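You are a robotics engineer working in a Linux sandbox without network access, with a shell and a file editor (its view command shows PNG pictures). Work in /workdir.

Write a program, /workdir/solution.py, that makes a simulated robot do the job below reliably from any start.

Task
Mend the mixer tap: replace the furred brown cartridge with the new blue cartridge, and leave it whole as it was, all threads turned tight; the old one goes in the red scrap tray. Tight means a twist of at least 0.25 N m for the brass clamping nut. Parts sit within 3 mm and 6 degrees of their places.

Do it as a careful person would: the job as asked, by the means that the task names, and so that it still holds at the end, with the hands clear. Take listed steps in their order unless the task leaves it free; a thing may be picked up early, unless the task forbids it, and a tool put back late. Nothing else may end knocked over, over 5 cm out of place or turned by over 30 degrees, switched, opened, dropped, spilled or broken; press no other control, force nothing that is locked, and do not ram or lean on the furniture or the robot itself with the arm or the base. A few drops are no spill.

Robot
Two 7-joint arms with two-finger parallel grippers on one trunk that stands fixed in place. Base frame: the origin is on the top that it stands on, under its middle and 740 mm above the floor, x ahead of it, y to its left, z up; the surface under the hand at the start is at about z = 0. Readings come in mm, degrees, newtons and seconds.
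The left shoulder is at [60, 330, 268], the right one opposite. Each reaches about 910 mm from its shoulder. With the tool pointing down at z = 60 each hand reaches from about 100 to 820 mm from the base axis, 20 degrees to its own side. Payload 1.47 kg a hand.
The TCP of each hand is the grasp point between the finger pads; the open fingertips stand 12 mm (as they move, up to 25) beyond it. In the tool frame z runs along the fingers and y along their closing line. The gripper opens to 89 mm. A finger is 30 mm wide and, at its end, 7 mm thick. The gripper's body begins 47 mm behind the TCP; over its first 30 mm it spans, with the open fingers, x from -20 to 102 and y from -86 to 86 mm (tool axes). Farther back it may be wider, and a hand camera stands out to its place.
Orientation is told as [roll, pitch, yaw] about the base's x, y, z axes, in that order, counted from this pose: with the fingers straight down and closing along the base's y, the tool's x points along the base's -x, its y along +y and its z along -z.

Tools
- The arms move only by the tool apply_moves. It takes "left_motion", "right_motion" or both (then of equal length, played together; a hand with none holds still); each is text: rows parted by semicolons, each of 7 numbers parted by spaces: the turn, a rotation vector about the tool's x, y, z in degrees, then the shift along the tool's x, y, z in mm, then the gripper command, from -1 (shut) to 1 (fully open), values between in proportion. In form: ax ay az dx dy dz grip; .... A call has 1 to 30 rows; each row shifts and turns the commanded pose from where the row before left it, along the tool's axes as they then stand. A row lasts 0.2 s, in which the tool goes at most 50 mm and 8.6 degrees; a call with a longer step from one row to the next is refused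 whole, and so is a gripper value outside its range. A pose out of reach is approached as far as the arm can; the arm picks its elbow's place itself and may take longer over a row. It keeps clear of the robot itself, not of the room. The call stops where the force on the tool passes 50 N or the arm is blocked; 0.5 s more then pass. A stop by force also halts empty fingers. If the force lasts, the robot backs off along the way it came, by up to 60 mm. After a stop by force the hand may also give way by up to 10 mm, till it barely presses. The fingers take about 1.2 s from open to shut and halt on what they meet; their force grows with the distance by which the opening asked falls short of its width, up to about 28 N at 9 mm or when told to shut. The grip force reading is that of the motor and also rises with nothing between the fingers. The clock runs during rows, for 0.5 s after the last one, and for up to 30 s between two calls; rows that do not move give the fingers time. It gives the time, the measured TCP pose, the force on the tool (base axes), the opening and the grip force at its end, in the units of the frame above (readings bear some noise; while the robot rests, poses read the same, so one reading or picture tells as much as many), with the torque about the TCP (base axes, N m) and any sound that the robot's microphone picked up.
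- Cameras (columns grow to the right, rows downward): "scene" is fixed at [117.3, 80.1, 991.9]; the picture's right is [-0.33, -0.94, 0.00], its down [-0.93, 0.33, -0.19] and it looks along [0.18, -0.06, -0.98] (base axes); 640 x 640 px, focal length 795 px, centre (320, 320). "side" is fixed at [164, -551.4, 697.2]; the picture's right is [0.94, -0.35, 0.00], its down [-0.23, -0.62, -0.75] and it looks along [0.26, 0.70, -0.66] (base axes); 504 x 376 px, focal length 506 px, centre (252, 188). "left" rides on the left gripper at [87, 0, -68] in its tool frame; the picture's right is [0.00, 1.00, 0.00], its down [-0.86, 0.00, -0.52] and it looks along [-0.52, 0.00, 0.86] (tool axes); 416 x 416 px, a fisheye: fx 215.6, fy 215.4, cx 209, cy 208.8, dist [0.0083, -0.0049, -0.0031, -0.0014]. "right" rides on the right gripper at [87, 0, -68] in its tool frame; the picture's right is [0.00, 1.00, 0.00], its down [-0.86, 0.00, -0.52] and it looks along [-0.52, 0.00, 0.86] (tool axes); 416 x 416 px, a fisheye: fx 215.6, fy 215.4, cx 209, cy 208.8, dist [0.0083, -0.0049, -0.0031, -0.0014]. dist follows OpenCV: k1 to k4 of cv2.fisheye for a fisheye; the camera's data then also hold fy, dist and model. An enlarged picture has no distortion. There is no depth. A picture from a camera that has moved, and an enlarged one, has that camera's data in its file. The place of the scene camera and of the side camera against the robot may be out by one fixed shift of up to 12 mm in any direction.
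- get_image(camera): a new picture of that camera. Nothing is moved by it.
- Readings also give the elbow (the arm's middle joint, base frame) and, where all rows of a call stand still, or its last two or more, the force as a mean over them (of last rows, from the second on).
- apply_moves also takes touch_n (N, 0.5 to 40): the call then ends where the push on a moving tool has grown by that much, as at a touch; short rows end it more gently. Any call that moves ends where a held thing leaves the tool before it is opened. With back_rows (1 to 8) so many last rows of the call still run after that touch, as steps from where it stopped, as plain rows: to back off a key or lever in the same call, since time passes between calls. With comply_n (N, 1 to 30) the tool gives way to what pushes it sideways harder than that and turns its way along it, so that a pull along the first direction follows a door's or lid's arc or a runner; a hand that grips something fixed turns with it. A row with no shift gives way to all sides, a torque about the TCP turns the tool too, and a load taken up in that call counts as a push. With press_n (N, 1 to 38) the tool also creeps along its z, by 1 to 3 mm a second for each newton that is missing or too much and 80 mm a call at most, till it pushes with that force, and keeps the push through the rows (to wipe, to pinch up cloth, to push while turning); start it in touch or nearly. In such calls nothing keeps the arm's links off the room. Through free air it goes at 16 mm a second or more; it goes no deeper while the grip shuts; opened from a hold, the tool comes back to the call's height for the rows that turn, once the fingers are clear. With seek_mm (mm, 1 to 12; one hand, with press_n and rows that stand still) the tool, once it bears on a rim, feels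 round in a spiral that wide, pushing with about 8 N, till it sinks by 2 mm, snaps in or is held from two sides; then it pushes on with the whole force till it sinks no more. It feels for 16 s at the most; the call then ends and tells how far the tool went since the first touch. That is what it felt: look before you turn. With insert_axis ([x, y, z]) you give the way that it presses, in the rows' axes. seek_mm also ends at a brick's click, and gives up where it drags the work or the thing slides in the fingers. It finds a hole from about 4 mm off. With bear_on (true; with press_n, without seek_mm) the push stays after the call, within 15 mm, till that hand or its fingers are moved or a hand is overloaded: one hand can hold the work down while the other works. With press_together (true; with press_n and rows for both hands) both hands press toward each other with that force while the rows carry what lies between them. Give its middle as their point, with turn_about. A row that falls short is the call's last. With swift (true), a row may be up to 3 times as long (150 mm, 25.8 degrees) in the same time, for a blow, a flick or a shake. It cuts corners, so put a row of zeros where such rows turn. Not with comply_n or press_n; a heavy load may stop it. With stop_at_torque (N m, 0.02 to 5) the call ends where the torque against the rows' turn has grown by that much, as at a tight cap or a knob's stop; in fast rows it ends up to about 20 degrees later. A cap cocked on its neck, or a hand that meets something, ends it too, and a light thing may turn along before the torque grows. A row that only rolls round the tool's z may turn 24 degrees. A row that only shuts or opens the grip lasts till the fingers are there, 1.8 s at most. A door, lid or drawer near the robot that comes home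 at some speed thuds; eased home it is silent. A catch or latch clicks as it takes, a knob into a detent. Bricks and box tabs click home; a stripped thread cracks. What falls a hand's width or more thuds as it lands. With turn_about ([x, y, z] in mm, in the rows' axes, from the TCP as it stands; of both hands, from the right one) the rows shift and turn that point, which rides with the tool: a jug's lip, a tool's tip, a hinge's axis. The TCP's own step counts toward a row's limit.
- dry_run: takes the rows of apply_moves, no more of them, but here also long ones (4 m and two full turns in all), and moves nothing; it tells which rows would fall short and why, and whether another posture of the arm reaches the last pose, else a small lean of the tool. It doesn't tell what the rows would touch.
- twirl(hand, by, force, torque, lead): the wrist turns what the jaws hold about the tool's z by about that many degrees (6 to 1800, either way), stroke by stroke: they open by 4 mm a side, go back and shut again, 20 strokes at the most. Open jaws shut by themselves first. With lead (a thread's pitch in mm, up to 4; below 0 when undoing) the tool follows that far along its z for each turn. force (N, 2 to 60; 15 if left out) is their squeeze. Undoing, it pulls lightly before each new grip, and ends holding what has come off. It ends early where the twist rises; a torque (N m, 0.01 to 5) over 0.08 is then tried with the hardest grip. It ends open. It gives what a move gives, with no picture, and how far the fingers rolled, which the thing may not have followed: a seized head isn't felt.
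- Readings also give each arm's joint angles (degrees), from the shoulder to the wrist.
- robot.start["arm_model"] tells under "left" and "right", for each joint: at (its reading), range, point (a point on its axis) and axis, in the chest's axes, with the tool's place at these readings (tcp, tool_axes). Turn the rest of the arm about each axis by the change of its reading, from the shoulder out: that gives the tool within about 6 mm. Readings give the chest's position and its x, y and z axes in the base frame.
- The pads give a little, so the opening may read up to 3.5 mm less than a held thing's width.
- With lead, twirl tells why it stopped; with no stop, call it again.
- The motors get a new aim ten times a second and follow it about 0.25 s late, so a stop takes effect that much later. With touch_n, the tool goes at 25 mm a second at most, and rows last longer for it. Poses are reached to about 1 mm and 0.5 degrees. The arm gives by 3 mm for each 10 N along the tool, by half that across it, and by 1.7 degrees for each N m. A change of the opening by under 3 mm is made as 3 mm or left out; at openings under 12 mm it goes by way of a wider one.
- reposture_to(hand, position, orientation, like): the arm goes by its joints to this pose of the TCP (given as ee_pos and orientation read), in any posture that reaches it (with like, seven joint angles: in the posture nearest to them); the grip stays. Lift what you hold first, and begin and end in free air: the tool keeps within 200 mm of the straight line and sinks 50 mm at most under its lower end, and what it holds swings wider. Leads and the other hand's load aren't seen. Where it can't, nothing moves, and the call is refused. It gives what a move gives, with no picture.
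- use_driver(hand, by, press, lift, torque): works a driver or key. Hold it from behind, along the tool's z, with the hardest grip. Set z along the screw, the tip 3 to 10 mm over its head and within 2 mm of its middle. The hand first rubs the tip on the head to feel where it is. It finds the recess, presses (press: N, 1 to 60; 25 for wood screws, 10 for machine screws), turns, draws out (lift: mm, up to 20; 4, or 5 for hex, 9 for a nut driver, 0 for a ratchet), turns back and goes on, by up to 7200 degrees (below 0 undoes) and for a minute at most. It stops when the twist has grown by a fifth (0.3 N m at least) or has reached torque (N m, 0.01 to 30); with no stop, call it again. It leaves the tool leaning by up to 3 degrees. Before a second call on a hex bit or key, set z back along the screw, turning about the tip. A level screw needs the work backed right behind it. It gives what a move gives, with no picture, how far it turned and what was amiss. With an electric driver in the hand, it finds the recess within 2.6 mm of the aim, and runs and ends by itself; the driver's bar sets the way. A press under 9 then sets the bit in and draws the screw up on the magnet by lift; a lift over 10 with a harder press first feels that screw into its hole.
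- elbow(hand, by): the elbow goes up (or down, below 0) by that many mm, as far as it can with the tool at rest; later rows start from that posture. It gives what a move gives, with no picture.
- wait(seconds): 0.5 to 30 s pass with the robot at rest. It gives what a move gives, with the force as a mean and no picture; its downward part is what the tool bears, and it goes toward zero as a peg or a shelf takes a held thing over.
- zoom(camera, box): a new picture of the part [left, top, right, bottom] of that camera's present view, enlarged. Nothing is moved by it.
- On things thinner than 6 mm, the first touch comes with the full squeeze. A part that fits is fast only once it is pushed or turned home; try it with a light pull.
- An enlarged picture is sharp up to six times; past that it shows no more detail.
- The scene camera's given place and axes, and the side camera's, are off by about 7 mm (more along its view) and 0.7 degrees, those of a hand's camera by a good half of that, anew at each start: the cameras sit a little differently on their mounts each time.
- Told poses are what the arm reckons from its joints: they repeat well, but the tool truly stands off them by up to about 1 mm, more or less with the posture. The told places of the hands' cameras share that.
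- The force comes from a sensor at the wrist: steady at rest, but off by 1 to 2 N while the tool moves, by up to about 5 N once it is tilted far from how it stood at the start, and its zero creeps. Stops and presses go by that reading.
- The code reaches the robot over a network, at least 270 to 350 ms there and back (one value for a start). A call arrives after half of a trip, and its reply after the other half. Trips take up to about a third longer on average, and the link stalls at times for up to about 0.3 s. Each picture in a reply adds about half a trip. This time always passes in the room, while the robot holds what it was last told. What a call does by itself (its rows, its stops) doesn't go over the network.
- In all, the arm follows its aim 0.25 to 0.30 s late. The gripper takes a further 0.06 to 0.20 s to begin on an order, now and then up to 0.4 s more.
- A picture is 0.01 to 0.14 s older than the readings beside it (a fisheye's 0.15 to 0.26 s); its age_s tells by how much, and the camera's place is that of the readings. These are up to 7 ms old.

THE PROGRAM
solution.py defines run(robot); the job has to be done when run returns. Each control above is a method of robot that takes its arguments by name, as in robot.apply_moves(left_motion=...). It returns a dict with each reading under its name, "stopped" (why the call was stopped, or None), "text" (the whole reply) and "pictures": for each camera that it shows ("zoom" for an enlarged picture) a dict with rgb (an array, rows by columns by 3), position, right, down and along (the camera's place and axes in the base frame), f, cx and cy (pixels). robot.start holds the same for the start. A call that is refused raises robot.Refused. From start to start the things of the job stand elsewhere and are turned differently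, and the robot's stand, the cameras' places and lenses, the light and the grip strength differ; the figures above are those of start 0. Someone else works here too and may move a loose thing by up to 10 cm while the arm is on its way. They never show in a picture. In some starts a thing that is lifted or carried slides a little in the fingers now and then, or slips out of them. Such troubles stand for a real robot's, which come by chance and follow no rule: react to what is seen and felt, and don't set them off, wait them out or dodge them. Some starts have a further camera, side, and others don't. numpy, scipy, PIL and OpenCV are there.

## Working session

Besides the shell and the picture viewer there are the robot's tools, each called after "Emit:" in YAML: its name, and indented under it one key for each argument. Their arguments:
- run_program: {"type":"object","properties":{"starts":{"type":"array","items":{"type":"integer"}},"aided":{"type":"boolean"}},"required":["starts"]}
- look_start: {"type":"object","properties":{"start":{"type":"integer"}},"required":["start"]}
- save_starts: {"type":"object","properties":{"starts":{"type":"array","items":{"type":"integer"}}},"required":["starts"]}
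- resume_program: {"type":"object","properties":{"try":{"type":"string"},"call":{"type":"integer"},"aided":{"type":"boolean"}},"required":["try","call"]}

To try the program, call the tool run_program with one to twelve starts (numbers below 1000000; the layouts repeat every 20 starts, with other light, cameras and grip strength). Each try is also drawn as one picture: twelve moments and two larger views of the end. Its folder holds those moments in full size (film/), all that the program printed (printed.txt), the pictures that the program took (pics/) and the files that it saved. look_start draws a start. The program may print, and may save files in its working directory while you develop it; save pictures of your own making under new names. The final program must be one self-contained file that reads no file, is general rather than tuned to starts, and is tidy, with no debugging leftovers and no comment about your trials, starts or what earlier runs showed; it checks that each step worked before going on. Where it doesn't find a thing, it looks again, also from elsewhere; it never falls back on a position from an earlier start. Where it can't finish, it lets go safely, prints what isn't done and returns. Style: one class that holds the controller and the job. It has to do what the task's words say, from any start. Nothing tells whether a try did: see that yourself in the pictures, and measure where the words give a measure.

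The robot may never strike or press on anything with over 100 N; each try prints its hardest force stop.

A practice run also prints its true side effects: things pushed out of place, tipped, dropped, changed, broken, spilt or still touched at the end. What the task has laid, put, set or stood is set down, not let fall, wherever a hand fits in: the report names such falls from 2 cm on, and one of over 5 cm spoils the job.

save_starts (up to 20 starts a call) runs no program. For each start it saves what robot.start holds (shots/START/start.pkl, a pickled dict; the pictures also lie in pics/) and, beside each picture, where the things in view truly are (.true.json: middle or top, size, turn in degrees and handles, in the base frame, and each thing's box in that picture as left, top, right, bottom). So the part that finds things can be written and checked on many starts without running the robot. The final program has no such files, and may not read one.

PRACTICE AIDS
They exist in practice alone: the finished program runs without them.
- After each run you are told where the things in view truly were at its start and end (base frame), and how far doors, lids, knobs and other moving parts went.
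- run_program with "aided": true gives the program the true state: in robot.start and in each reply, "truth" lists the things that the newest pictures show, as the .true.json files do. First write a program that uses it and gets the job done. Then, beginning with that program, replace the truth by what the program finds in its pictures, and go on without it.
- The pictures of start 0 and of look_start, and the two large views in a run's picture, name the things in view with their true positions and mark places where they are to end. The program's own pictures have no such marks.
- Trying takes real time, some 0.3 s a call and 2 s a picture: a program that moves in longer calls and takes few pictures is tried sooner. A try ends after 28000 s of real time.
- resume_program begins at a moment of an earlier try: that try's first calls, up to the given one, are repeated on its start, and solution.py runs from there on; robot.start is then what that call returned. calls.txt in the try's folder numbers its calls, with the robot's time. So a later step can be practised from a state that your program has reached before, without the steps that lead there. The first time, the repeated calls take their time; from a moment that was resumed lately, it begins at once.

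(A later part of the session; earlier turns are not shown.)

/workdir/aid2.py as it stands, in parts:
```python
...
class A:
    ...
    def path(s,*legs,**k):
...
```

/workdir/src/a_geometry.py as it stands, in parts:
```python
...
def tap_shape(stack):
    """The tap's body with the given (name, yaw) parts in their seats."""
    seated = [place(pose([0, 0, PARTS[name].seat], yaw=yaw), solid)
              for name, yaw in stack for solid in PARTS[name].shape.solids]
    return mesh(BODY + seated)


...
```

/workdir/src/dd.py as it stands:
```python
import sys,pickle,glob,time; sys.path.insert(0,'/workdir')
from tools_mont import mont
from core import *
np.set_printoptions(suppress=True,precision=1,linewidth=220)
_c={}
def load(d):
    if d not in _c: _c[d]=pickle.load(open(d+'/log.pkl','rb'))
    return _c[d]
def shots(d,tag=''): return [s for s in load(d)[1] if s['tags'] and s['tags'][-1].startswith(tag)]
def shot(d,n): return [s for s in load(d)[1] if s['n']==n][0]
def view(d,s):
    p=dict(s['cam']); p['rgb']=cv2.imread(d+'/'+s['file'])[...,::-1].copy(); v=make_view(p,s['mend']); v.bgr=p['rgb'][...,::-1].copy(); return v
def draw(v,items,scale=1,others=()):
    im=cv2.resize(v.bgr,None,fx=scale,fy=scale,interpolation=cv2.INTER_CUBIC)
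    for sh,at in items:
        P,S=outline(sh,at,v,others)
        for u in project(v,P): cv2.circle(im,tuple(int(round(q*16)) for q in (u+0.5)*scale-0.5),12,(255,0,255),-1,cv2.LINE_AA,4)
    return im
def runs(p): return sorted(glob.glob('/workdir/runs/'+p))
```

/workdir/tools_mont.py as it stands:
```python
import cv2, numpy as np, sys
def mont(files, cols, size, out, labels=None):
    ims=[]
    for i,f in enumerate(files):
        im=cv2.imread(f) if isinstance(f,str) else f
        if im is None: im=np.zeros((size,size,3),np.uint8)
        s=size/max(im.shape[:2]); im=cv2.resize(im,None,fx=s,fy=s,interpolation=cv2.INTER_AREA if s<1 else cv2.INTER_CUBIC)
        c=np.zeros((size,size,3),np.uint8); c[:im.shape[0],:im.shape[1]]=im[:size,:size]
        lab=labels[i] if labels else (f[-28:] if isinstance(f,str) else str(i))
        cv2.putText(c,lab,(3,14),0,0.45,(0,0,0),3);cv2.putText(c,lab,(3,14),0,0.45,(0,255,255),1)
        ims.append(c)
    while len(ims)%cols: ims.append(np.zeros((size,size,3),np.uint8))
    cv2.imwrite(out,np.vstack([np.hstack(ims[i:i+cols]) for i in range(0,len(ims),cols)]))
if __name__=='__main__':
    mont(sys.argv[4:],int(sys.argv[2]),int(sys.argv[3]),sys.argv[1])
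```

```bash
cd /workdir/runs; awk '/put_on lever/{f=1} f' 021_start29/log.txt | cut -c1-210 | head -90
```

```text
 371    put_on lever t 656.0
 380      examine lever spot [374.8 263.5] w 0.62 at [318.5 263.6  25.5] tilt 0 | ERR [ 1.5 -1.4 -0.5] yaw -0 truetilt 0 age 0 (8.4s)
 381      choose_grip lever plain True width 41.5 stance [346.4 263.4  38.4   0.    0.   -0.4] (0.0s)
 384    . {'touch_n': 5} [346.2, 263.8, 38.3] [-0.2, -0.1, -0.3] F [0.3, -0.8, -0.1] Tz 0.0 gap 58.1  
 386      enter lever t 690.5
 389        measure_grasp lever True w 0.69 rel [ -2.5   0.1 -27.7] tilt 0.8 yaw 179 at [275.5 130.5 208.8] tilt 1 | ERR [-0.5  0.5  0.8] yaw -1 truetilt 0 age 0 (0.8s)
 390        measure_tap lever w 0.73 [306.1 130.2   0.4] yaw -179.4 | true [281.0, 134.0, 52.0] -90.0 (0.4s)
 393      . {'touch_n': 4} [308.3, 129.0, 180.6] [1.0, -0.4, 1.2] F [0.4, -0.9, 0.2] Tz 0.0 gap 41.6 the force on the tool changed by as much 
 394      . {'press_n': 7, 'comply_n': 2} [308.4, 129.1, 180.6] [0.9, -0.4, 1.2] F [0.9, -0.9, 4.0] Tz 0.0 gap 41.6  
 396      . {'touch_n': 4} [307.9, 130.4, 179.6] [1.0, -0.3, 1.2] F [0.3, 0.5, -0.7] Tz -0.01 gap 41.6 the force on the tool changed by as much 
 397      . {'press_n': 7, 'comply_n': 2} [307.6, 131.4, 178.1] [1.0, -0.4, 1.2] F [-0.1, 0.8, 2.6] Tz -0.02 gap 41.6  
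 399      . {'touch_n': 4} [307.6, 131.5, 178.1] [1.0, -0.3, 1.2] F [-0.2, -0.4, 0.0] Tz 0.0 gap 41.6 the force on the tool changed by as much 
 400      . {'press_n': 7, 'comply_n': 2} [307.1, 132.2, 176.9] [1.0, -0.3, 1.2] F [-1.4, 1.2, 4.5] Tz -0.02 gap 41.6  
 402      . {'touch_n': 4} [306.8, 132.5, 176.8] [1.0, -0.4, 1.2] F [0.0, -0.5, -0.8] Tz 0.0 gap 41.6 the force on the tool changed by as much 
 403      . {'press_n': 7, 'comply_n': 2} [306.8, 132.9, 166.1] [0.9, -0.3, 1.2] F [-2.6, 2.2, 7.0] Tz 0.01 gap 41.6  
 404      . {'touch_n': 4} [306.6, 133.0, 166.4] [1.0, -0.3, 1.2] F [-1.0, 0.4, 0.8] Tz 0.0 gap 41.6 the force on the tool changed by as much 
 405    . {'press_n': 28} [308.2, 133.5, 158.9] [0.6, -0.5, 1.4] F [-3.8, 10.5, 22.7] Tz 0.0 gap 41.6  ['heard: snap']
 410          measure_tap  w 0.65 [306.3 130.7   0.4] yaw -179.4 | true [282.0, 134.0, 52.0] -90.0 (0.4s)
 410        find_on_tap lever w 0.63 rel [  0.5  -1.9 135.7] at [277.9 131.8 151.7] tilt 1 | ERR [ 0.9 -1.2 -0.3] yaw 1 truetilt 0 age 0 (0.9s)
 410      misfit lever -1.3 true [137.0, 168.0] (0.9s)
 410    put_on cap t 731.1
 417      examine cap spot [307.4   0.3] w 0.65 at [308.8  -1.2  17. ] tilt 0 | ERR [ 0.8 -1.2  0. ] yaw 0 truetilt 0 age 0 (1.2s)
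 418      choose_grip cap plain True width 19 stance [308.8  -1.2  38.2   0.    0.   -1. ] (0.0s)
 421    . {'touch_n': 5} [308.3, -1.4, 37.9] [0.1, -0.1, -0.8] F [0.4, -0.8, 0.0] Tz 0.0 gap 34.3  
 423      enter cap t 753.8
 426        measure_grasp cap True w 0.74 rel [ -0.5  -1.2 -26.5] tilt 1.6 yaw -180 at [306.  130.5 217.1] tilt 1 | ERR [-1.  -0.5  1.1] yaw 0 truetilt 1 age 0 (0.2s)
 427        measure_tap cap w 0.52 [305.8 130.2   0.4] yaw -179.5 | true [282.0, 134.0, 52.0] -90.0 (0.3s)
 430      . {'touch_n': 4} [307.6, 130.8, 194.8] [1.4, 1.1, 0.2] F [0.6, -1.0, 0.7] Tz -0.01 gap 18.9 the force on the tool changed by as much 
 431      . {'press_n': 7, 'comply_n': 2} [307.8, 130.5, 194.6] [1.3, 1.0, 0.3] F [0.7, -0.1, 7.6] Tz -0.01 gap 18.9  
 433      . {'touch_n': 4} [306.9, 130.6, 194.8] [1.4, 1.0, 0.7] F [0.2, -0.6, 1.4] Tz 0.0 gap 18.9 the force on the tool changed by as much 
 434      . {'press_n': 7, 'comply_n': 2} [307.3, 130.9, 194.5] [1.2, 0.9, 0.8] F [0.5, -0.4, 6.5] Tz -0.01 gap 18.9  
 436      . {'touch_n': 4} [305.8, 132.7, 190.5] [1.3, 1.0, 0.8] F [-0.3, -0.1, 0.9] Tz 0.0 gap 18.9 the force on the tool changed by as much 
 437    . {'press_n': 18} [305.9, 132.7, 188.8] [1.4, 1.0, 0.8] F [-6.7, 6.6, 19.1] Tz -0.02 gap 18.9  ['heard: snap']
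 442          measure_tap  w 0.58 [306.4 130.6   0.4] yaw -179.5 | true [282.0, 134.0, 52.0] -90.0 (0.5s)
 444        find_on_tap cap w 0.73 rel [  1.2  -2.4 161.7] at [305.1 133.  169.1] tilt 1 | ERR [ 0.1 -1.   0.1] yaw 0 truetilt 0 age 0 (1.2s)
 444      misfit cap inf true [162.0, 176.0] (1.2s)
 444    !! put_on cap LookupError('the lever cap is not home')
 444    get_ready  t 790.0
 446    put_on cap t 796.2
 448        measure_tap  w 0.56 [306.9 130.1   0.4] yaw -179.6 | true [282.0, 134.0, 52.0] -90.0 (0.5s)
 450      find_on_tap cap w 0.75 rel [  1.7  -2.6 162.2] at [305.1 132.8 169.7] tilt 1 | ERR [ 0.1 -1.2  0.7] yaw 0 truetilt 0 age 0 (1.2s)
 451      choose_grip cap plain True width 19 stance [304.8 133.  190.8  -0.5  -0.9   0.4] (0.0s)
 454    . {'touch_n': 5} [304.9, 133.4, 190.7] [-0.7, -0.8, 0.4] F [0.6, -1.1, 0.2] Tz 0.0 gap 34.3  
 456    . {} [304.7, 133.0, 201.4] [-0.8, -0.8, 0.4] F [0.5, -0.9, -0.2] Tz -0.01 gap 18.9  ['heard: pop']
 456      enter cap t 816.3
 459        measure_grasp cap True w 0.72 rel [ -0.2   0.  -28.5] tilt 0.5 yaw -180 at [306.7 129.8 215.5] tilt 0 | ERR [-0.3 -0.2  0.5] yaw 0 truetilt 1 age 0 (0.3s)
 460        measure_tap cap w 0.52 [307.3 130.5   0.4] yaw -179.3 | true [282.0, 134.0, 52.0] -90.0 (0.6s)
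 463      . {'touch_n': 4} [307.9, 130.0, 196.8] [0.1, 0.7, 0.9] F [0.5, -0.6, 1.0] Tz -0.01 gap 18.9 the force on the tool changed by as much 
 464      . {'press_n': 7, 'comply_n': 2} [308.3, 129.5, 196.6] [-0.1, 0.5, 0.9] F [0.7, -0.5, 5.7] Tz 0.0 gap 18.9  
 466      . {'touch_n': 4} [306.9, 131.4, 196.7] [0.0, 0.6, 0.9] F [0.5, -0.8, 1.3] Tz -0.01 gap 18.9 the force on the tool changed by as much 
 467      . {'press_n': 7, 'comply_n': 2} [307.3, 130.5, 196.5] [0.3, 0.2, 0.4] F [0.4, -0.6, 5.9] Tz -0.01 gap 18.9  
 469      . {'touch_n': 4} [306.9, 131.5, 196.6] [0.4, 0.3, 0.4] F [0.4, -0.9, 1.1] Tz -0.01 gap 18.9 the force on the tool changed by as much 
 470      . {'press_n': 7, 'comply_n': 2} [307.4, 131.0, 196.5] [0.3, 0.2, 0.4] F [0.5, -0.5, 6.0] Tz -0.01 gap 18.9  
 472      . {'touch_n': 4} [306.6, 131.6, 196.6] [0.4, 0.3, 0.4] F [0.4, -0.8, 0.9] Tz 0.0 gap 18.9 the force on the tool changed by as much 
 473      . {'press_n': 7, 'comply_n': 2} [307.1, 131.3, 196.4] [0.2, 0.2, 0.9] F [0.0, -0.1, 7.5] Tz -0.01 gap 18.9  
 475      . {'touch_n': 4} [306.1, 133.2, 192.2] [0.3, 0.3, 0.9] F [-0.4, -0.6, 0.9] Tz -0.01 gap 18.9 the force on the tool changed by as much 
 476    . {'press_n': 18} [305.7, 133.3, 190.7] [0.3, 0.4, 0.9] F [-6.9, 5.5, 18.1] Tz -0.02 gap 18.9  ['heard: snap']
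 481          measure_tap  w 0.57 [306.7 130.5   0.4] yaw -179.3 | true [282.0, 134.0, 52.0] -90.0 (0.5s)
 483        find_on_tap cap w 0.74 rel [  1.   -2.4 161.6] at [305.6 133.  169. ] tilt 1 | ERR [ 0.6 -1.   0. ] yaw 0 truetilt 0 age 0 (1.1s)
 483      misfit cap inf true [162.0, 176.0] (1.1s)
 483    !! put_on cap LookupError('the lever cap is not home')
 483    get_ready  t 859.4
 485    put_on cap t 865.4
 487        measure_tap  w 0.57 [307.  130.6   0.4] yaw -179.4 | true [282.0, 134.0, 52.0] -90.0 (0.5s)
 489      find_on_tap cap w 0.75 rel [  1.4  -2.4 161.9] at [305.5 133.1 169.3] tilt 1 | ERR [ 0.5 -0.9  0.3] yaw 0 truetilt 0 age 0 (1.2s)
 490      choose_grip cap plain True width 19 stance [305.3 133.3 190.5  -0.7  -0.6   0.6] (0.0s)
 493    . {'touch_n': 5} [305.0, 133.2, 190.1] [-0.7, -0.7, 0.8] F [0.3, -0.9, 0.1] Tz 0.0 gap 34.6  
 495    . {} [305.1, 133.3, 201.2] [-0.8, -0.8, 0.7] F [0.1, -1.1, 0.0] Tz -0.01 gap 18.9  ['heard: pop']
 495      enter cap t 885.4
 498        measure_grasp cap True w 0.69 rel [  0.   -0.  -27.8] tilt 0.3 yaw -180 at [306.9 130.  215.9] tilt 0 | ERR [-0.1 -1.   0.9] yaw 0 truetilt 1 age 0 (0.3s)
 499        measure_tap cap w 0.53 [307.3 130.4   0.4] yaw -179.2 | true [282.0, 134.0, 52.0] -90.0 (0.7s)
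 502      . {'touch_n': 4} [307.4, 130.9, 195.8] [0.2, 0.0, 0.8] F [-0.1, -0.7, 1.1] Tz 0.0 gap 18.9 the force on the tool changed by as much 
 503      . {'press_n': 7, 'comply_n': 2} [307.9, 130.2, 196.0] [0.1, -0.2, 0.7] F [0.2, -0.6, 6.0] Tz -0.01 gap 18.9  
 505      . {'touch_n': 4} [306.4, 131.0, 196.2] [0.2, -0.1, 0.7] F [-0.2, -0.8, 1.2] Tz -0.01 gap 18.9 the force on the tool changed by as much 
 506      . {'press_n': 7, 'comply_n': 2} [307.0, 130.3, 195.7] [0.3, 0.2, 0.8] F [0.4, -0.7, 5.9] Tz -0.01 gap 18.9  
 508      . {'touch_n': 4} [306.6, 131.6, 195.8] [0.4, 0.3, 0.8] F [-0.2, -0.9, 1.4] Tz -0.02 gap 18.9 the force on the tool changed by as much 
 509      . {'press_n': 7, 'comply_n': 2} [307.0, 131.1, 195.7] [0.3, 0.2, 0.8] F [-0.2, -0.7, 5.8] Tz -0.02 gap 18.9  
 511      . {'touch_n': 4} [306.5, 132.5, 195.1] [0.5, 0.3, 0.8] F [-0.7, 0.0, 1.0] Tz -0.01 gap 18.9 the force on the tool changed by as much 
 512      . {'press_n': 7, 'comply_n': 2} [305.9, 133.0, 191.2] [0.3, 0.0, 0.7] F [-1.9, 1.4, 4.9] Tz 0.0 gap 18.9  
 513      . {'touch_n': 4} [305.7, 133.6, 190.5] [0.4, 0.1, 0.7] F [-0.8, 1.1, -1.0] Tz -0.01 gap 18.9 the force on the tool changed by as much ['heard: snap']
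 514    . {'press_n': 18} [306.1, 133.2, 189.3] [0.4, 0.1, 0.8] F [-7.9, 7.3, 17.9] Tz -0.02 gap 18.9  
 519          measure_tap  w 0.57 [306.8 130.8   0.4] yaw -179.0 | true [282.0, 134.0, 52.0] -90.0 (0.6s)
 521        find_on_tap cap w 0.75 rel [  1.   -2.2 161.6] at [305.7 133.1 169. ] tilt 1 | ERR [-0.3 -0.9  0. ] yaw 0 truetilt 0 age 0 (1.3s)
 521      misfit cap -0.4 true [162.0, 176.0] (1.3s)
 521      poke cap t 926.9
 523      . {'touch_n': 4} [307.2, 130.3, 200.6] [-0.2, 0.1, 1.1] F [-0.3, -0.8, 0.8] Tz 0.0 gap 0.0 the force on the tool changed by as much 
 524      . {'press_n': 32} [307.4, 129.2, 200.2] [-0.2, -0.1, 1.1] F [-10.8, 6.6, 31.4] Tz 0.05 gap 0.0  
 528          measure_tap  w 0.58 [307.1 130.8   0.4] yaw -179.1 | true [282.0, 134.0, 52.0] -90.0 (0.7s)
 530        find_on_tap cap w 0.75 rel [  1.3  -2.3 161.7] at [305.7 133.1 169.2] tilt 1 | ERR [-0.3 -0.9  0.2] yaw 0 truetilt 0 age 0 (1.3s)
 530      misfit cap inf true [162.0, 176.0] (1.3s)
```

```bash
cd /workdir/runs; awk '/put_on new/{f=1} /put_on nut/{f=0} f' 021_start39/log.txt | cut -c1-210 | head -150
```

```text
 186    put_on new t 312.1
 193      examine new spot [131.9  29.8] w 0.68 at [132.8  30.2  16.1] tilt 90 | ERR [ 0.8 -0.8  0.1] yaw 0 truetilt 90 age 0 (2.8s)
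 194      choose_grip new plain False width 30 stance [150.8  27.6  33.5 -12.6  -3.2 181. ] lean (6.04902160574695, array([ 0., -5.])) (0.3s)
 198    . {'touch_n': 5} [151.0, 28.1, 32.4] [-12.6, -3.3, -178.8] F [0.1, 0.0, -0.1] Tz 0.01 gap 46.3  
 200      set_down new t 338.5
 201        landing new [274.5  13.6  44.6   0.   -5.  181.1] (0.0s)
 204        measure_grasp new True w 0.81 rel [-20.2   0.6 -16.8] tilt 93.8 yaw 86 at [254.4  10.6 123.6] tilt 89 | ERR [-0.6 -0.4  0.6] yaw 0 truetilt 89 age 0 (0.4s)
 205        landing new [276.2  15.8  43.3   5.   -5.  181.1] (0.0s)
 208      . {'touch_n': 3} [276.1, 15.6, 43.9] [4.9, -4.8, -179.0] F [0.5, -0.2, 1.2] Tz 0.0 gap 30.0 the force on the tool changed by as much 
 210      get_ready  t 352.7
 219      examine new spot [255.9  11.8] w 0.70 at [256.6   7.   25.9] tilt 90 | ERR [-0.4 -0.  -0.1] yaw 0 truetilt 90 age 0 (2.8s)
 220      choose_grip new plain False width 21 stance [222.6   8.3  43.1  -2.6 -18.9   2.3] lean (2.9658487827300335, array([-0., 71.])) (0.3s)
 223    . {'touch_n': 5} [223.3, 8.2, 42.3] [-2.8, -19.0, 2.5] F [0.4, 0.0, -0.2] Tz 0.02 gap 36.8  
 225      set_down new t 382.1
 226        landing new [244.9  -1.2  83.   -0.   71.  225. ] (0.0s)
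 231        measure_grasp new True w 0.64 rel [ 63.9   1.2 -40.6] tilt 71.2 yaw -79 at [258.   11.8 143.4] tilt 0 | ERR [-0.  -1.2 -0.6] yaw 1 truetilt 0 age 0 (0.5s)
 232        landing new [244.5  -0.5  83.5  -0.7  71.2 224.9] (0.0s)
 235      . {'touch_n': 3} [244.0, -0.7, 83.1] [-0.5, 71.3, -134.8] F [0.8, -0.4, 0.4] Tz 0.12 gap 20.9 the force on the tool changed by as much 
 237      get_ready  t 406.1
 246      examine new spot [255.5  11.8] w 0.70 at [257.9  14.2  49. ] tilt 0 | ERR [1.9 1.2 0. ] yaw -89 truetilt 0 age 0 (3.0s)
 247      choose_grip new plain True width 21 stance [257.6  12.5  77.7   0.    0.  257.5] (0.0s)
 249    . {'touch_n': 5} [257.6, 12.8, 76.6] [-0.1, 0.1, -102.6] F [0.1, -0.5, 0.2] Tz 0.01 gap 37.2  
 251      enter new t 440.0
 255        measure_grasp new True w 0.54 rel [  1.1  -1.6 -65.9] tilt 1.0 yaw 179 at [302.4 132.6 175. ] tilt 1 | ERR [-0.6  1.6 -0. ] yaw -91 truetilt 1 age 0 (0.4s)
 256        measure_tap new w 0.64 [304.  133.4   0.1] yaw 179.8 | true [281.0, 135.0, 52.0] -90.0 (0.3s)
 259      . {'touch_n': 4} [303.0, 133.6, 160.5] [1.0, 0.3, 1.3] F [0.2, -0.4, 0.3] Tz 0.01 gap 20.9 the force on the tool changed by as much 
 260      . {'press_n': 7, 'comply_n': 2} [303.7, 133.4, 160.3] [0.8, 0.3, 1.3] F [0.0, -0.3, 5.9] Tz 0.01 gap 20.9  
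 262      . {'touch_n': 4} [303.6, 134.4, 160.2] [1.0, 0.6, 1.3] F [0.6, -0.7, 0.0] Tz 0.01 gap 20.9 the force on the tool changed by as much 
 263      . {'press_n': 7, 'comply_n': 2} [304.2, 134.2, 160.0] [0.8, 0.5, 1.3] F [0.5, 0.1, 6.2] Tz 0.0 gap 20.9  
 265      . {'touch_n': 4} [303.9, 135.4, 160.0] [1.0, 0.6, 1.3] F [0.0, -0.6, 1.0] Tz 0.01 gap 20.9 the force on the tool changed by as much 
 266      . {'press_n': 7, 'comply_n': 2} [304.5, 134.8, 160.2] [1.1, 0.6, 1.4] F [0.6, -1.0, 4.2] Tz 0.01 gap 20.9  
 268      . {'touch_n': 4} [303.3, 134.7, 160.1] [1.2, 0.8, 1.3] F [-0.1, -0.6, 1.3] Tz 0.0 gap 20.9 the force on the tool changed by as much 
 269      . {'press_n': 7, 'comply_n': 2} [303.9, 134.1, 160.2] [1.3, 0.8, 1.3] F [0.8, -1.2, 4.2] Tz 0.02 gap 20.9  
 271      . {'touch_n': 4} [304.1, 134.9, 159.8] [1.4, 0.9, 1.3] F [0.0, -0.1, 0.6] Tz 0.0 gap 20.9 the force on the tool changed by as much 
 272      . {'press_n': 7, 'comply_n': 2} [304.8, 134.4, 159.8] [1.4, 1.0, 1.3] F [-0.8, 0.6, 6.3] Tz 0.0 gap 20.9  
 274      . {'touch_n': 4} [304.5, 134.8, 160.0] [1.4, 0.8, 1.3] F [0.2, -0.6, 1.3] Tz 0.01 gap 20.9 the force on the tool changed by as much 
 275      . {'press_n': 7, 'comply_n': 2} [305.2, 134.3, 159.7] [1.5, 0.9, 1.4] F [0.6, -0.7, 6.4] Tz 0.01 gap 20.9  
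 277      . {'touch_n': 4} [305.3, 134.3, 159.8] [1.6, 1.0, 1.4] F [0.4, -0.8, 0.5] Tz 0.01 gap 20.9 the force on the tool changed by as much 
 278      . {'press_n': 7, 'comply_n': 2} [305.7, 133.9, 159.5] [1.7, 1.0, 1.4] F [0.3, -0.7, 6.1] Tz 0.01 gap 20.9  
 282        measure_grasp new True w 0.53 rel [ -1.3  -0.7 -67. ] tilt 4.1 yaw 180 at [302.9 134.1 172.7] tilt 5 | ERR [-0.1  1.1 -1.3] yaw -89 truetilt 4 age 0 (0.4s)
 283        measure_tap new w 0.48 [304.2 132.4   0.1] yaw -179.8 | true [281.0, 135.0, 52.0] -90.0 (0.2s)
 286      . {'touch_n': 4} [301.8, 132.9, 159.3] [1.0, -3.7, 0.3] F [0.9, 0.6, -0.6] Tz 0.02 gap 20.9 the force on the tool changed by as much 
 287      . {'press_n': 7, 'comply_n': 2} [302.1, 132.9, 152.3] [0.9, -3.6, 0.2] F [-1.0, 3.0, 7.4] Tz -0.02 gap 20.9  
 288      . {'touch_n': 4} [302.0, 132.9, 152.4] [1.0, -3.7, 0.2] F [0.0, 0.9, 1.4] Tz 0.01 gap 20.9 the force on the tool changed by as much 
 289      . {'press_n': 7, 'comply_n': 2} [302.1, 133.3, 152.2] [0.5, -3.9, -0.1] F [0.3, 1.0, 5.4] Tz 0.02 gap 20.9  
 291      . {'touch_n': 4} [301.3, 133.5, 152.2] [0.6, -4.0, -0.2] F [0.9, 0.5, 0.6] Tz 0.01 gap 20.9 the force on the tool changed by as much 
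 292      . {'press_n': 7, 'comply_n': 2} [302.2, 133.3, 152.1] [0.4, -3.6, -0.1] F [0.4, 0.5, 5.6] Tz 0.02 gap 20.9  
 294      . {'touch_n': 4} [301.2, 134.4, 152.1] [0.2, -4.0, -0.2] F [1.0, -0.9, 0.7] Tz 0.01 gap 20.9 the force on the tool changed by as much 
 295      . {'press_n': 7, 'comply_n': 2} [302.3, 134.4, 152.2] [0.5, -3.7, -0.1] F [0.8, -0.6, 5.9] Tz 0.03 gap 20.9  
 297      . {'touch_n': 4} [301.7, 135.1, 152.0] [0.3, -3.8, -0.1] F [0.9, -0.5, 0.7] Tz 0.02 gap 20.9 the force on the tool changed by as much 
 298      . {'press_n': 7, 'comply_n': 2} [301.7, 134.9, 152.0] [0.5, -3.9, -0.1] F [0.2, -0.3, 6.3] Tz 0.02 gap 20.9  
 300      . {'touch_n': 4} [302.1, 135.5, 151.9] [0.1, -3.5, -0.1] F [0.9, -3.9, -0.1] Tz 0.01 gap 20.9 the force on the tool changed by as much 
 301      . {'press_n': 7, 'comply_n': 2} [302.5, 135.3, 151.8] [0.3, -3.3, -0.1] F [-1.3, -1.2, 7.0] Tz 0.0 gap 20.9  
 303      . {'touch_n': 4} [302.0, 135.5, 151.9] [0.1, -3.7, -0.1] F [1.0, -3.9, -0.3] Tz 0.01 gap 20.9 the force on the tool changed by as much 
 304      . {'press_n': 7, 'comply_n': 2} [302.5, 135.0, 151.9] [0.6, -3.3, 0.0] F [-1.1, -0.9, 7.2] Tz 0.0 gap 20.9  
 308        measure_grasp new True w 0.56 rel [  0.   -1.1 -67.5] tilt 3.9 yaw 179 at [303.  133.  173.1] tilt 1 | ERR [ 1.   1.  -0.9] yaw -90 truetilt 1 age 0 (0.4s)
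 309        measure_tap new w 0.61 [304.  133.5   0.1] yaw 179.9 | true [281.0, 135.0, 52.0] -90.0 (0.2s)
 312      . {'touch_n': 4} [300.2, 133.7, 160.2] [1.2, -4.2, 1.0] F [0.2, -0.3, -0.2] Tz 0.01 gap 20.9 the force on the tool changed by as much 
 313      . {'press_n': 7, 'comply_n': 2} [301.4, 133.4, 152.0] [0.8, -4.0, 0.9] F [-0.1, 0.8, 6.3] Tz 0.0 gap 20.9  
 314      . {'touch_n': 4} [301.0, 133.8, 152.0] [0.7, -4.2, 0.9] F [0.0, -0.3, 1.0] Tz 0.01 gap 20.9 the force on the tool changed by as much 
 315      . {'press_n': 7, 'comply_n': 2} [301.3, 133.4, 151.9] [0.7, -4.3, 0.9] F [0.2, -0.4, 5.9] Tz 0.02 gap 20.9  
 317      . {'touch_n': 4} [301.1, 133.5, 152.0] [0.7, -4.2, 0.9] F [-0.2, 0.1, 1.4] Tz 0.01 gap 20.9 the force on the tool changed by as much 
 318      . {'press_n': 7, 'comply_n': 2} [301.3, 133.6, 152.0] [0.6, -4.1, 1.0] F [1.0, -0.9, 4.0] Tz 0.04 gap 20.9  
 320      . {'touch_n': 4} [301.4, 133.6, 152.0] [0.6, -4.0, 1.0] F [-0.2, -0.2, 1.0] Tz 0.01 gap 20.9 the force on the tool changed by as much 
 321      . {'press_n': 7, 'comply_n': 2} [301.6, 133.5, 152.0] [0.8, -4.1, 1.0] F [0.7, -0.4, 3.9] Tz 0.03 gap 20.9  
 323      . {'touch_n': 4} [301.5, 134.3, 152.1] [0.7, -4.0, 1.0] F [0.0, -0.6, 0.6] Tz 0.02 gap 20.9 the force on the tool changed by as much 
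 324      . {'press_n': 7, 'comply_n': 2} [302.1, 134.1, 152.0] [0.5, -4.0, 1.0] F [-1.1, 0.4, 6.4] Tz 0.0 gap 20.9  
 326      . {'touch_n': 4} [302.2, 134.9, 152.1] [0.7, -4.0, 1.0] F [-0.3, -1.2, 1.1] Tz 0.01 gap 20.9 the force on the tool changed by as much 
 327      . {'press_n': 7, 'comply_n': 2} [302.6, 134.7, 151.9] [0.6, -3.8, 0.9] F [-1.9, -0.5, 6.4] Tz -0.02 gap 20.9  
 329      . {'touch_n': 4} [302.5, 135.4, 152.1] [0.3, -3.8, 0.8] F [0.0, -3.3, 0.5] Tz 0.01 gap 20.9 the force on the tool changed by as much 
 330      . {'press_n': 7, 'comply_n': 2} [302.7, 135.2, 152.0] [0.4, -3.8, 0.8] F [-1.4, -2.5, 4.9] Tz 0.02 gap 20.9  
 331      !! enter new LookupError('the new cartridge would not go on')
 331    !! put_on new LookupError('the new cartridge would not go on')
 331    set_down new t 560.6
 332      landing new [253.2  12.2  77.4   0.7  -3.8   0.9] (0.0s)
 336      measure_grasp new True w 0.60 rel [ -0.8  -0.7 -67.8] tilt 4.4 yaw 179 at [256.3  12.6 143.7] tilt 0 | ERR [ 1.3  1.6 -1.3] yaw -89 truetilt 2 age 0 (0.4s)
 337      landing new [253.3  11.8  77.7   0.7  -4.4   0.9] (0.0s)
 340    . {'touch_n': 3} [253.5, 11.7, 76.7] [0.9, -4.4, 0.9] F [-0.1, -0.4, 0.9] Tz 0.02 gap 20.9 the force on the tool changed by as much 
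 342    get_ready  t 574.9
 344    put_on new t 579.9
 351      examine new spot [256.2  12. ] w 0.82 at [257.5  10.6  49. ] tilt 0 | ERR [ 0.5 -0.4  0. ] yaw -1 truetilt 0 age 0 (2.5s)
 352      choose_grip new plain True width 21 stance [257.5  12.3  77.7   0.    0.   90.2] (0.0s)
 354    . {'touch_n': 5} [257.3, 12.6, 78.3] [0.2, 0.0, 90.2] F [-0.1, -0.6, 0.1] Tz 0.01 gap 37.2  
 356      enter new t 599.9
 359        measure_grasp new True w 0.74 rel [  1.4  -0.3 -68.4] tilt 0.7 yaw -180 at [304.5 133.4 172.3] tilt 1 | ERR [ 1.5  0.4 -0.7] yaw -0 truetilt 0 age 0 (0.4s)
 360        measure_tap new w 0.61 [304.3 133.4   0.1] yaw 179.6 | true [281.0, 135.0, 52.0] -90.0 (0.3s)
 363      . {'touch_n': 4} [302.7, 133.7, 161.2] [0.1, -0.9, -0.7] F [1.7, 0.6, -0.7] Tz 0.02 gap 20.9 the force on the tool changed by as much 
 364      . {'press_n': 7, 'comply_n': 2} [303.0, 133.9, 147.5] [0.0, -0.7, -0.7] F [0.6, -0.4, -0.3] Tz 0.01 gap 20.9  
 365      . {'touch_n': 4} [303.0, 134.1, 142.6] [0.1, -0.7, -0.7] F [0.6, -0.1, 0.5] Tz 0.0 gap 20.9 the force on the tool changed by as much 
 366    . {'press_n': 5} [303.2, 133.8, 142.5] [0.0, -0.7, -0.6] F [1.0, 1.7, 4.6] Tz 0.02 gap 20.9  
 371          measure_tap  w 0.64 [303.9 133.    0.1] yaw 179.8 | true [281.0, 135.0, 52.0] -90.0 (0.2s)
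 371        find_on_tap new w 0.86 rel [ 0.   0.  74.7] at [302.4 133.1 113.8] tilt 0 | ERR [-0.6 -0.9  0.8] yaw -1 truetilt 0 age 0 (0.5s)
 371      misfit new 0.7 true [74.0, 153.0] (0.5s)
```

```bash
cd /workdir/runs; grep -h "calibrate" 021_*/log.txt | cut -c1-150; grep "measure_tap\|find_on_tap\|!!" 021_start29/log.txt | cut -c1-170 | head -50; grep -B6 "!! " 021_start28/log.txt | cut -c1-200; grep -B8 -m1 "!! " 021_start38/log.txt | cut -c1-200
```

```text
  15    calibrate  [-0.5 -0.4 -4.6] [304.6 134.8  -0.1] yaw 179.4 | true [281.0, 135.0, 52.0] -90.0 (0.7s)
  15    calibrate  [ 2.9  1.3 -3.3] [305.3 135.3   0.3] yaw 179.4 | true [281.0, 135.0, 52.0] -90.0 (0.7s)
  15    calibrate  [-1.9 -0.1  0.8] [304.5 185.7  -0.4] yaw 179.9 | true [281.0, 185.0, 52.0] -90.0 (0.7s)
  15    calibrate  [ 1.8 -0.5 -2.3] [254.6  85.8  -0. ] yaw -179.8 | true [231.0, 85.0, 52.0] -90.0 (0.7s)
  15    calibrate  [ 0.8  4.3 -1.2] [305.  134.7  -0.5] yaw -180.0 | true [281.0, 135.0, 52.0] -90.0 (0.7s)
  15    calibrate  [0.2 0.3 0.2] [304.6 135.   -0. ] yaw 179.6 | true [281.0, 135.0, 52.0] -90.0 (0.7s)
  15    calibrate  [-0.8 -3.5 -0.3] [304.5 184.8  -0.4] yaw 179.9 | true [281.0, 185.0, 52.0] -90.0 (0.7s)
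  15    calibrate  [ 0.5 -2.1  2.4] [305.  134.1   0.4] yaw 180.0 | true [281.0, 135.0, 52.0] -90.0 (0.7s)
  15    calibrate  [ 4.7  1.1 -1.8] [305.  135.    0.2] yaw 179.9 | true [281.0, 135.0, 52.0] -90.0 (0.7s)
  15    calibrate  [-2.6 -3.4 -1.9] [255.   86.2  -0.4] yaw 179.3 | true [231.0, 85.0, 52.0] -90.0 (0.7s)
  15    calibrate  [-0.3 -1.3 -5.9] [304.7 134.4  -0.3] yaw 179.2 | true [281.0, 135.0, 52.0] -90.0 (0.7s)
  15    calibrate  [0.6 0.1 0.2] [305.3 134.6   0.1] yaw -179.3 | true [281.0, 135.0, 52.0] -90.0 (0.7s)
  33        measure_tap  w 0.48 [307.5 132.1   0.4] yaw -179.8 | true [281.0, 135.0, 52.0] -90.0 (0.3s)
  35      find_on_tap cap w 0.75 rel [  2.5  -2.3 162.2] at [304.9 134.4 169.7] tilt 1 | ERR [-0.1 -0.6  0.7] yaw 0 truetilt 0 age 0 (0.8s)
  55        measure_tap  w 0.63 [306.9 132.1   0.4] yaw -179.8 | true [281.0, 135.0, 52.0] -90.0 (0.3s)
  55      find_on_tap lever w 0.56 rel [  0.6  -1.9 135. ] at [334.1 132.3 151.1] tilt 0 | ERR [58.1 -2.7 -0.9] yaw 176 truetilt 0 age 0 (0.7s)
  74        measure_tap  w 0.49 [306.6 132.    0.4] yaw -179.3 | true [281.0, 135.0, 52.0] -90.0 (0.3s)
  74      find_on_tap ring w 0.58 rel [  1.   -1.8 121.8] at [305.6 133.8 128.2] tilt 1 | ERR [ 0.6 -1.2 -0.8] yaw 0 truetilt 0 age 0 (0.4s)
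  93        measure_tap  w 0.53 [306.  131.9   0.4] yaw -179.3 | true [281.0, 135.0, 52.0] -90.0 (0.2s)
  93      find_on_tap dome w 0.54 rel [ 0.3 -1.  81.1] at [305.7 133.2 102.1] tilt 1 | ERR [ 0.7 -1.8  0.1] yaw 0 truetilt 0 age 0 (0.3s)
 112        measure_tap  w 0.55 [305.9 131.8   0.4] yaw -179.1 | true [281.0, 135.0, 52.0] -90.0 (0.2s)
 112      find_on_tap nut w 0.60 rel [ 0.1 -1.1 85.5] at [305.7 133.1 100.5] tilt 1 | ERR [ 0.7 -1.9  0.5] yaw 1 truetilt 0 age 0 (0.5s)
 113        measure_tap  w 0.54 [305.9 131.8   0.4] yaw -179.2 | true [281.0, 135.0, 52.0] -90.0 (0.2s)
 113      find_on_tap nut w 0.60 rel [ 0.  -1.  85.5] at [305.8 133.  100.5] tilt 1 | ERR [ 0.8 -2.   0.5] yaw 1 truetilt 0 age 0 (0.5s)
 154        measure_tap  w 0.49 [306.3 131.1   0.4] yaw -179.3 | true [281.0, 134.0, 52.0] -90.0 (0.2s)
 154      find_on_tap old w 0.79 rel [-0.3 -1.2 73.3] at [304.5 132.7 112.8] tilt 1 | ERR [ 0.5 -1.3 -0.2] yaw 1 truetilt 0 age 0 (0.5s)
 227        measure_tap new w 0.55 [305.5 132.2   0.4] yaw -179.6 | true [281.0, 134.0, 52.0] -90.0 (0.3s)
 241          measure_tap  w 0.50 [305.3 131.3   0.4] yaw -179.3 | true [281.0, 134.0, 52.0] -90.0 (0.2s)
 241        find_on_tap new w 0.86 rel [-0.8 -0.7 73.9] at [304.  132.5 113.4] tilt 1 | ERR [ 0.  -1.5  0.4] yaw 2 truetilt 0 age 0 (0.5s)
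 258        measure_tap nut w 0.36 [304.  133.    0.4] yaw -180.0 | true [281.0, 134.0, 52.0] -90.0 (0.3s)
 314          measure_tap  w 0.57 [305.9 131.1   0.4] yaw -179.3 | true [281.0, 134.0, 52.0] -90.0 (0.2s)
 314        find_on_tap nut w 0.60 rel [ 0.2 -1.1 85.7] at [305.5 132.3 100.6] tilt 1 | ERR [ 0.5 -1.7  0.6] yaw 1 truetilt 0 age 0 (0.5s)
 330        measure_tap dome w 0.45 [305.5 132.2   0.4] yaw -178.4 | true [281.0, 134.0, 52.0] -90.0 (0.3s)
 339          measure_tap  w 0.57 [306.  130.5   0.4] yaw -179.3 | true [281.0, 134.0, 52.0] -90.0 (0.2s)
 339        find_on_tap dome w 0.55 rel [ 0.3 -1.1 81.3] at [305.8 131.8 102.3] tilt 1 | ERR [ 0.8 -2.2  0.3] yaw 0 truetilt 0 age 0 (0.3s)
 356        measure_tap ring w 0.50 [305.8 130.5   0.4] yaw -179.4 | true [281.0, 134.0, 52.0] -90.0 (0.3s)
 371          measure_tap  w 0.55 [306.1 130.6   0.4] yaw -179.4 | true [281.0, 134.0, 52.0] -90.0 (0.3s)
 371        find_on_tap ring w 0.62 rel [  0.4  -1.  121.8] at [305.6 131.7 128.3] tilt 1 | ERR [ 0.6 -1.3 -0.7] yaw 0 truetilt 0 age 0 (0.4s)
 390        measure_tap lever w 0.73 [306.1 130.2   0.4] yaw -179.4 | true [281.0, 134.0, 52.0] -90.0 (0.4s)
 410          measure_tap  w 0.65 [306.3 130.7   0.4] yaw -179.4 | true [282.0, 134.0, 52.0] -90.0 (0.4s)
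 410        find_on_tap lever w 0.63 rel [  0.5  -1.9 135.7] at [277.9 131.8 151.7] tilt 1 | ERR [ 0.9 -1.2 -0.3] yaw 1 truetilt 0 age 0 (0.9s)
 427        measure_tap cap w 0.52 [305.8 130.2   0.4] yaw -179.5 | true [282.0, 134.0, 52.0] -90.0 (0.3s)
 442          measure_tap  w 0.58 [306.4 130.6   0.4] yaw -179.5 | true [282.0, 134.0, 52.0] -90.0 (0.5s)
 444        find_on_tap cap w 0.73 rel [  1.2  -2.4 161.7] at [305.1 133.  169.1] tilt 1 | ERR [ 0.1 -1.   0.1] yaw 0 truetilt 0 age 0 (1.2s)
 444    !! put_on cap LookupError('the lever cap is not home')
 448        measure_tap  w 0.56 [306.9 130.1   0.4] yaw -179.6 | true [282.0, 134.0, 52.0] -90.0 (0.5s)
 450      find_on_tap cap w 0.75 rel [  1.7  -2.6 162.2] at [305.1 132.8 169.7] tilt 1 | ERR [ 0.1 -1.2  0.7] yaw 0 truetilt 0 age 0 (1.2s)
 460        measure_tap cap w 0.52 [307.3 130.5   0.4] yaw -179.3 | true [282.0, 134.0, 52.0] -90.0 (0.6s)
 481          measure_tap  w 0.57 [306.7 130.5   0.4] yaw -179.3 | true [282.0, 134.0, 52.0] -90.0 (0.5s)
 483        find_on_tap cap w 0.74 rel [  1.   -2.4 161.6] at [305.6 133.  169. ] tilt 1 | ERR [ 0.6 -1.   0. ] yaw 0 truetilt 0 age 0 (1.1s)
 483    !! put_on cap LookupError('the lever cap is not home')
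 487        measure_tap  w 0.57 [307.  130.6   0.4] yaw -179.4 | true [282.0, 134.0, 52.0] -90.0 (0.5s)
 489      find_on_tap cap w 0.75 rel [  1.4  -2.4 161.9] at [305.5 133.1 169.3] tilt 1 | ERR [ 0.5 -0.9  0.3] yaw 0 truetilt 0 age 0 (1.2s)
 499        measure_tap cap w 0.53 [307.3 130.4   0.4] yaw -179.2 | true [282.0, 134.0, 52.0] -90.0 (0.7s)
 519          measure_tap  w 0.57 [306.8 130.8   0.4] yaw -179.0 | true [282.0, 134.0, 52.0] -90.0 (0.6s)
 521        find_on_tap cap w 0.75 rel [  1.   -2.2 161.6] at [305.7 133.1 169. ] tilt 1 | ERR [-0.3 -0.9  0. ] yaw 0 truetilt 0 age 0 (1.3s)
 528          measure_tap  w 0.58 [307.1 130.8   0.4] yaw -179.1 | true [282.0, 134.0, 52.0] -90.0 (0.7s)
 530        find_on_tap cap w 0.75 rel [  1.3  -2.3 161.7] at [305.7 133.1 169.2] tilt 1 | ERR [-0.3 -0.9  0.2] yaw 0 truetilt 0 age 0 (1.3s)
 530    !! put_on cap LookupError('the lever cap is not home')
 534        measure_tap  w 0.58 [307.5 130.4   0.4] yaw -179.2 | true [282.0, 134.0, 52.0] -90.0 (0.5s)
 536      find_on_tap cap w 0.75 rel [  1.6  -2.5 161.8] at [305.8 133.  169.2] tilt 1 | ERR [-0.2 -1.   0.2] yaw 0 truetilt 0 age 0 (1.1s)
 546        measure_tap cap w 0.52 [307.8 130.7   0.4] yaw -178.9 | true [282.0, 134.0, 52.0] -89.0 (0.4s)
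 291        find_on_tap dome w 0.58 rel [-0.5  0.2 81.6] at [305.7 184.9 101.8] tilt 0 | ERR [ 0.7 -0.1 -0.2] yaw 0 truetilt 0 age 0 (0.3s)
 291      misfit dome -0.4 true [82.0, 123.0] (0.3s)
 291    put_on ring t 520.7
 298      examine ring spot [374.3 391.6] w 0.66 at [374.8 391.3  16. ] tilt 0 | ERR [-0.2  0.3  0. ] yaw 0 truetilt 0 age 0 (1.3s)
 299      choose_grip ring plain True width 36 stance [374.8 391.3  36.9   0.    0.   -0.8] (0.0s)
 302    . {'touch_n': 5} [374.3, 391.8, 36.7] [0.0, -0.3, -1.1] F [0.5, 0.2, 0.2] Tz 0.03 gap 52.0  
 305    !! put_on ring LookupError('the fingers missed the limit ring')
 199    . {'press_n': 5} [305.4, 133.8, 141.8] [0.7, 0.0, -0.5] F [-0.7, 1.2, 4.5] Tz 0.01 gap 20.8  
 204          measure_tap  w 0.72 [303.9 133.4  -0.3] yaw 179.9 | true [281.0, 135.0, 52.0] -90.0 (0.2s)
 204        find_on_tap new w 0.85 rel [ 0.  -0.1 74. ] at [302.2 133.7 112.8] tilt 0 | ERR [-0.8 -0.3 -0.2] yaw -0 truetilt 0 age 0 (0.5s)
 204      misfit new 0.0 true [74.0, 153.0] (0.5s)
 204    put_on nut t 356.4
 212      examine nut spot [424.6 133.5] w 0.66 at [424.7 133.5  24.5] tilt 0 | ERR [-0.3 -0.5 -0.5] yaw -0 truetilt 0 age 0 (2.7s)
 213      choose_grip nut plain True width 42.5 stance [424.7 133.5  40.3   0.    0.  320.6] (0.0s)
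 216    . {'touch_n': 5} [424.6, 133.1, 40.0] [0.0, -0.1, -39.5] F [-0.1, 0.1, -0.3] Tz 0.02 gap 57.6  
 219    !! put_on nut LookupError('the fingers missed the clamping nut')
```

```bash
cd /workdir/src; cat > /tmp/c7.py <<'E'
import sys; sys.path.insert(0,'/workdir/src')
from dd import *
ims=[]
d='/workdir/runs/021_start39'
for s in [s for s in shots(d,'examine') if 237<s['n']<=246][-2:]: ims.append(cv2.resize(view(d,s).bgr,(700,700)))
d='/workdir/runs/021_start29'
S=shots(d,'measure_tap')
for s in (S[0],[s for s in S if s['n']==442][0]):
    v=view(d,s); nxt=[x for x in load(d)[1] if x['n']>s['n']][0]
    ims.append(cv2.resize(draw(v,[(tap_shape(tuple(s['stack'].items())),nxt['tap'])],2),(700,700),interpolation=cv2.INTER_AREA))
cv2.imwrite('/workdir/v/a.png',np.vstack([np.hstack(ims[:2]),np.hstack(ims[2:])]))
E
python /tmp/c7.py
```

```text
(no output)
```

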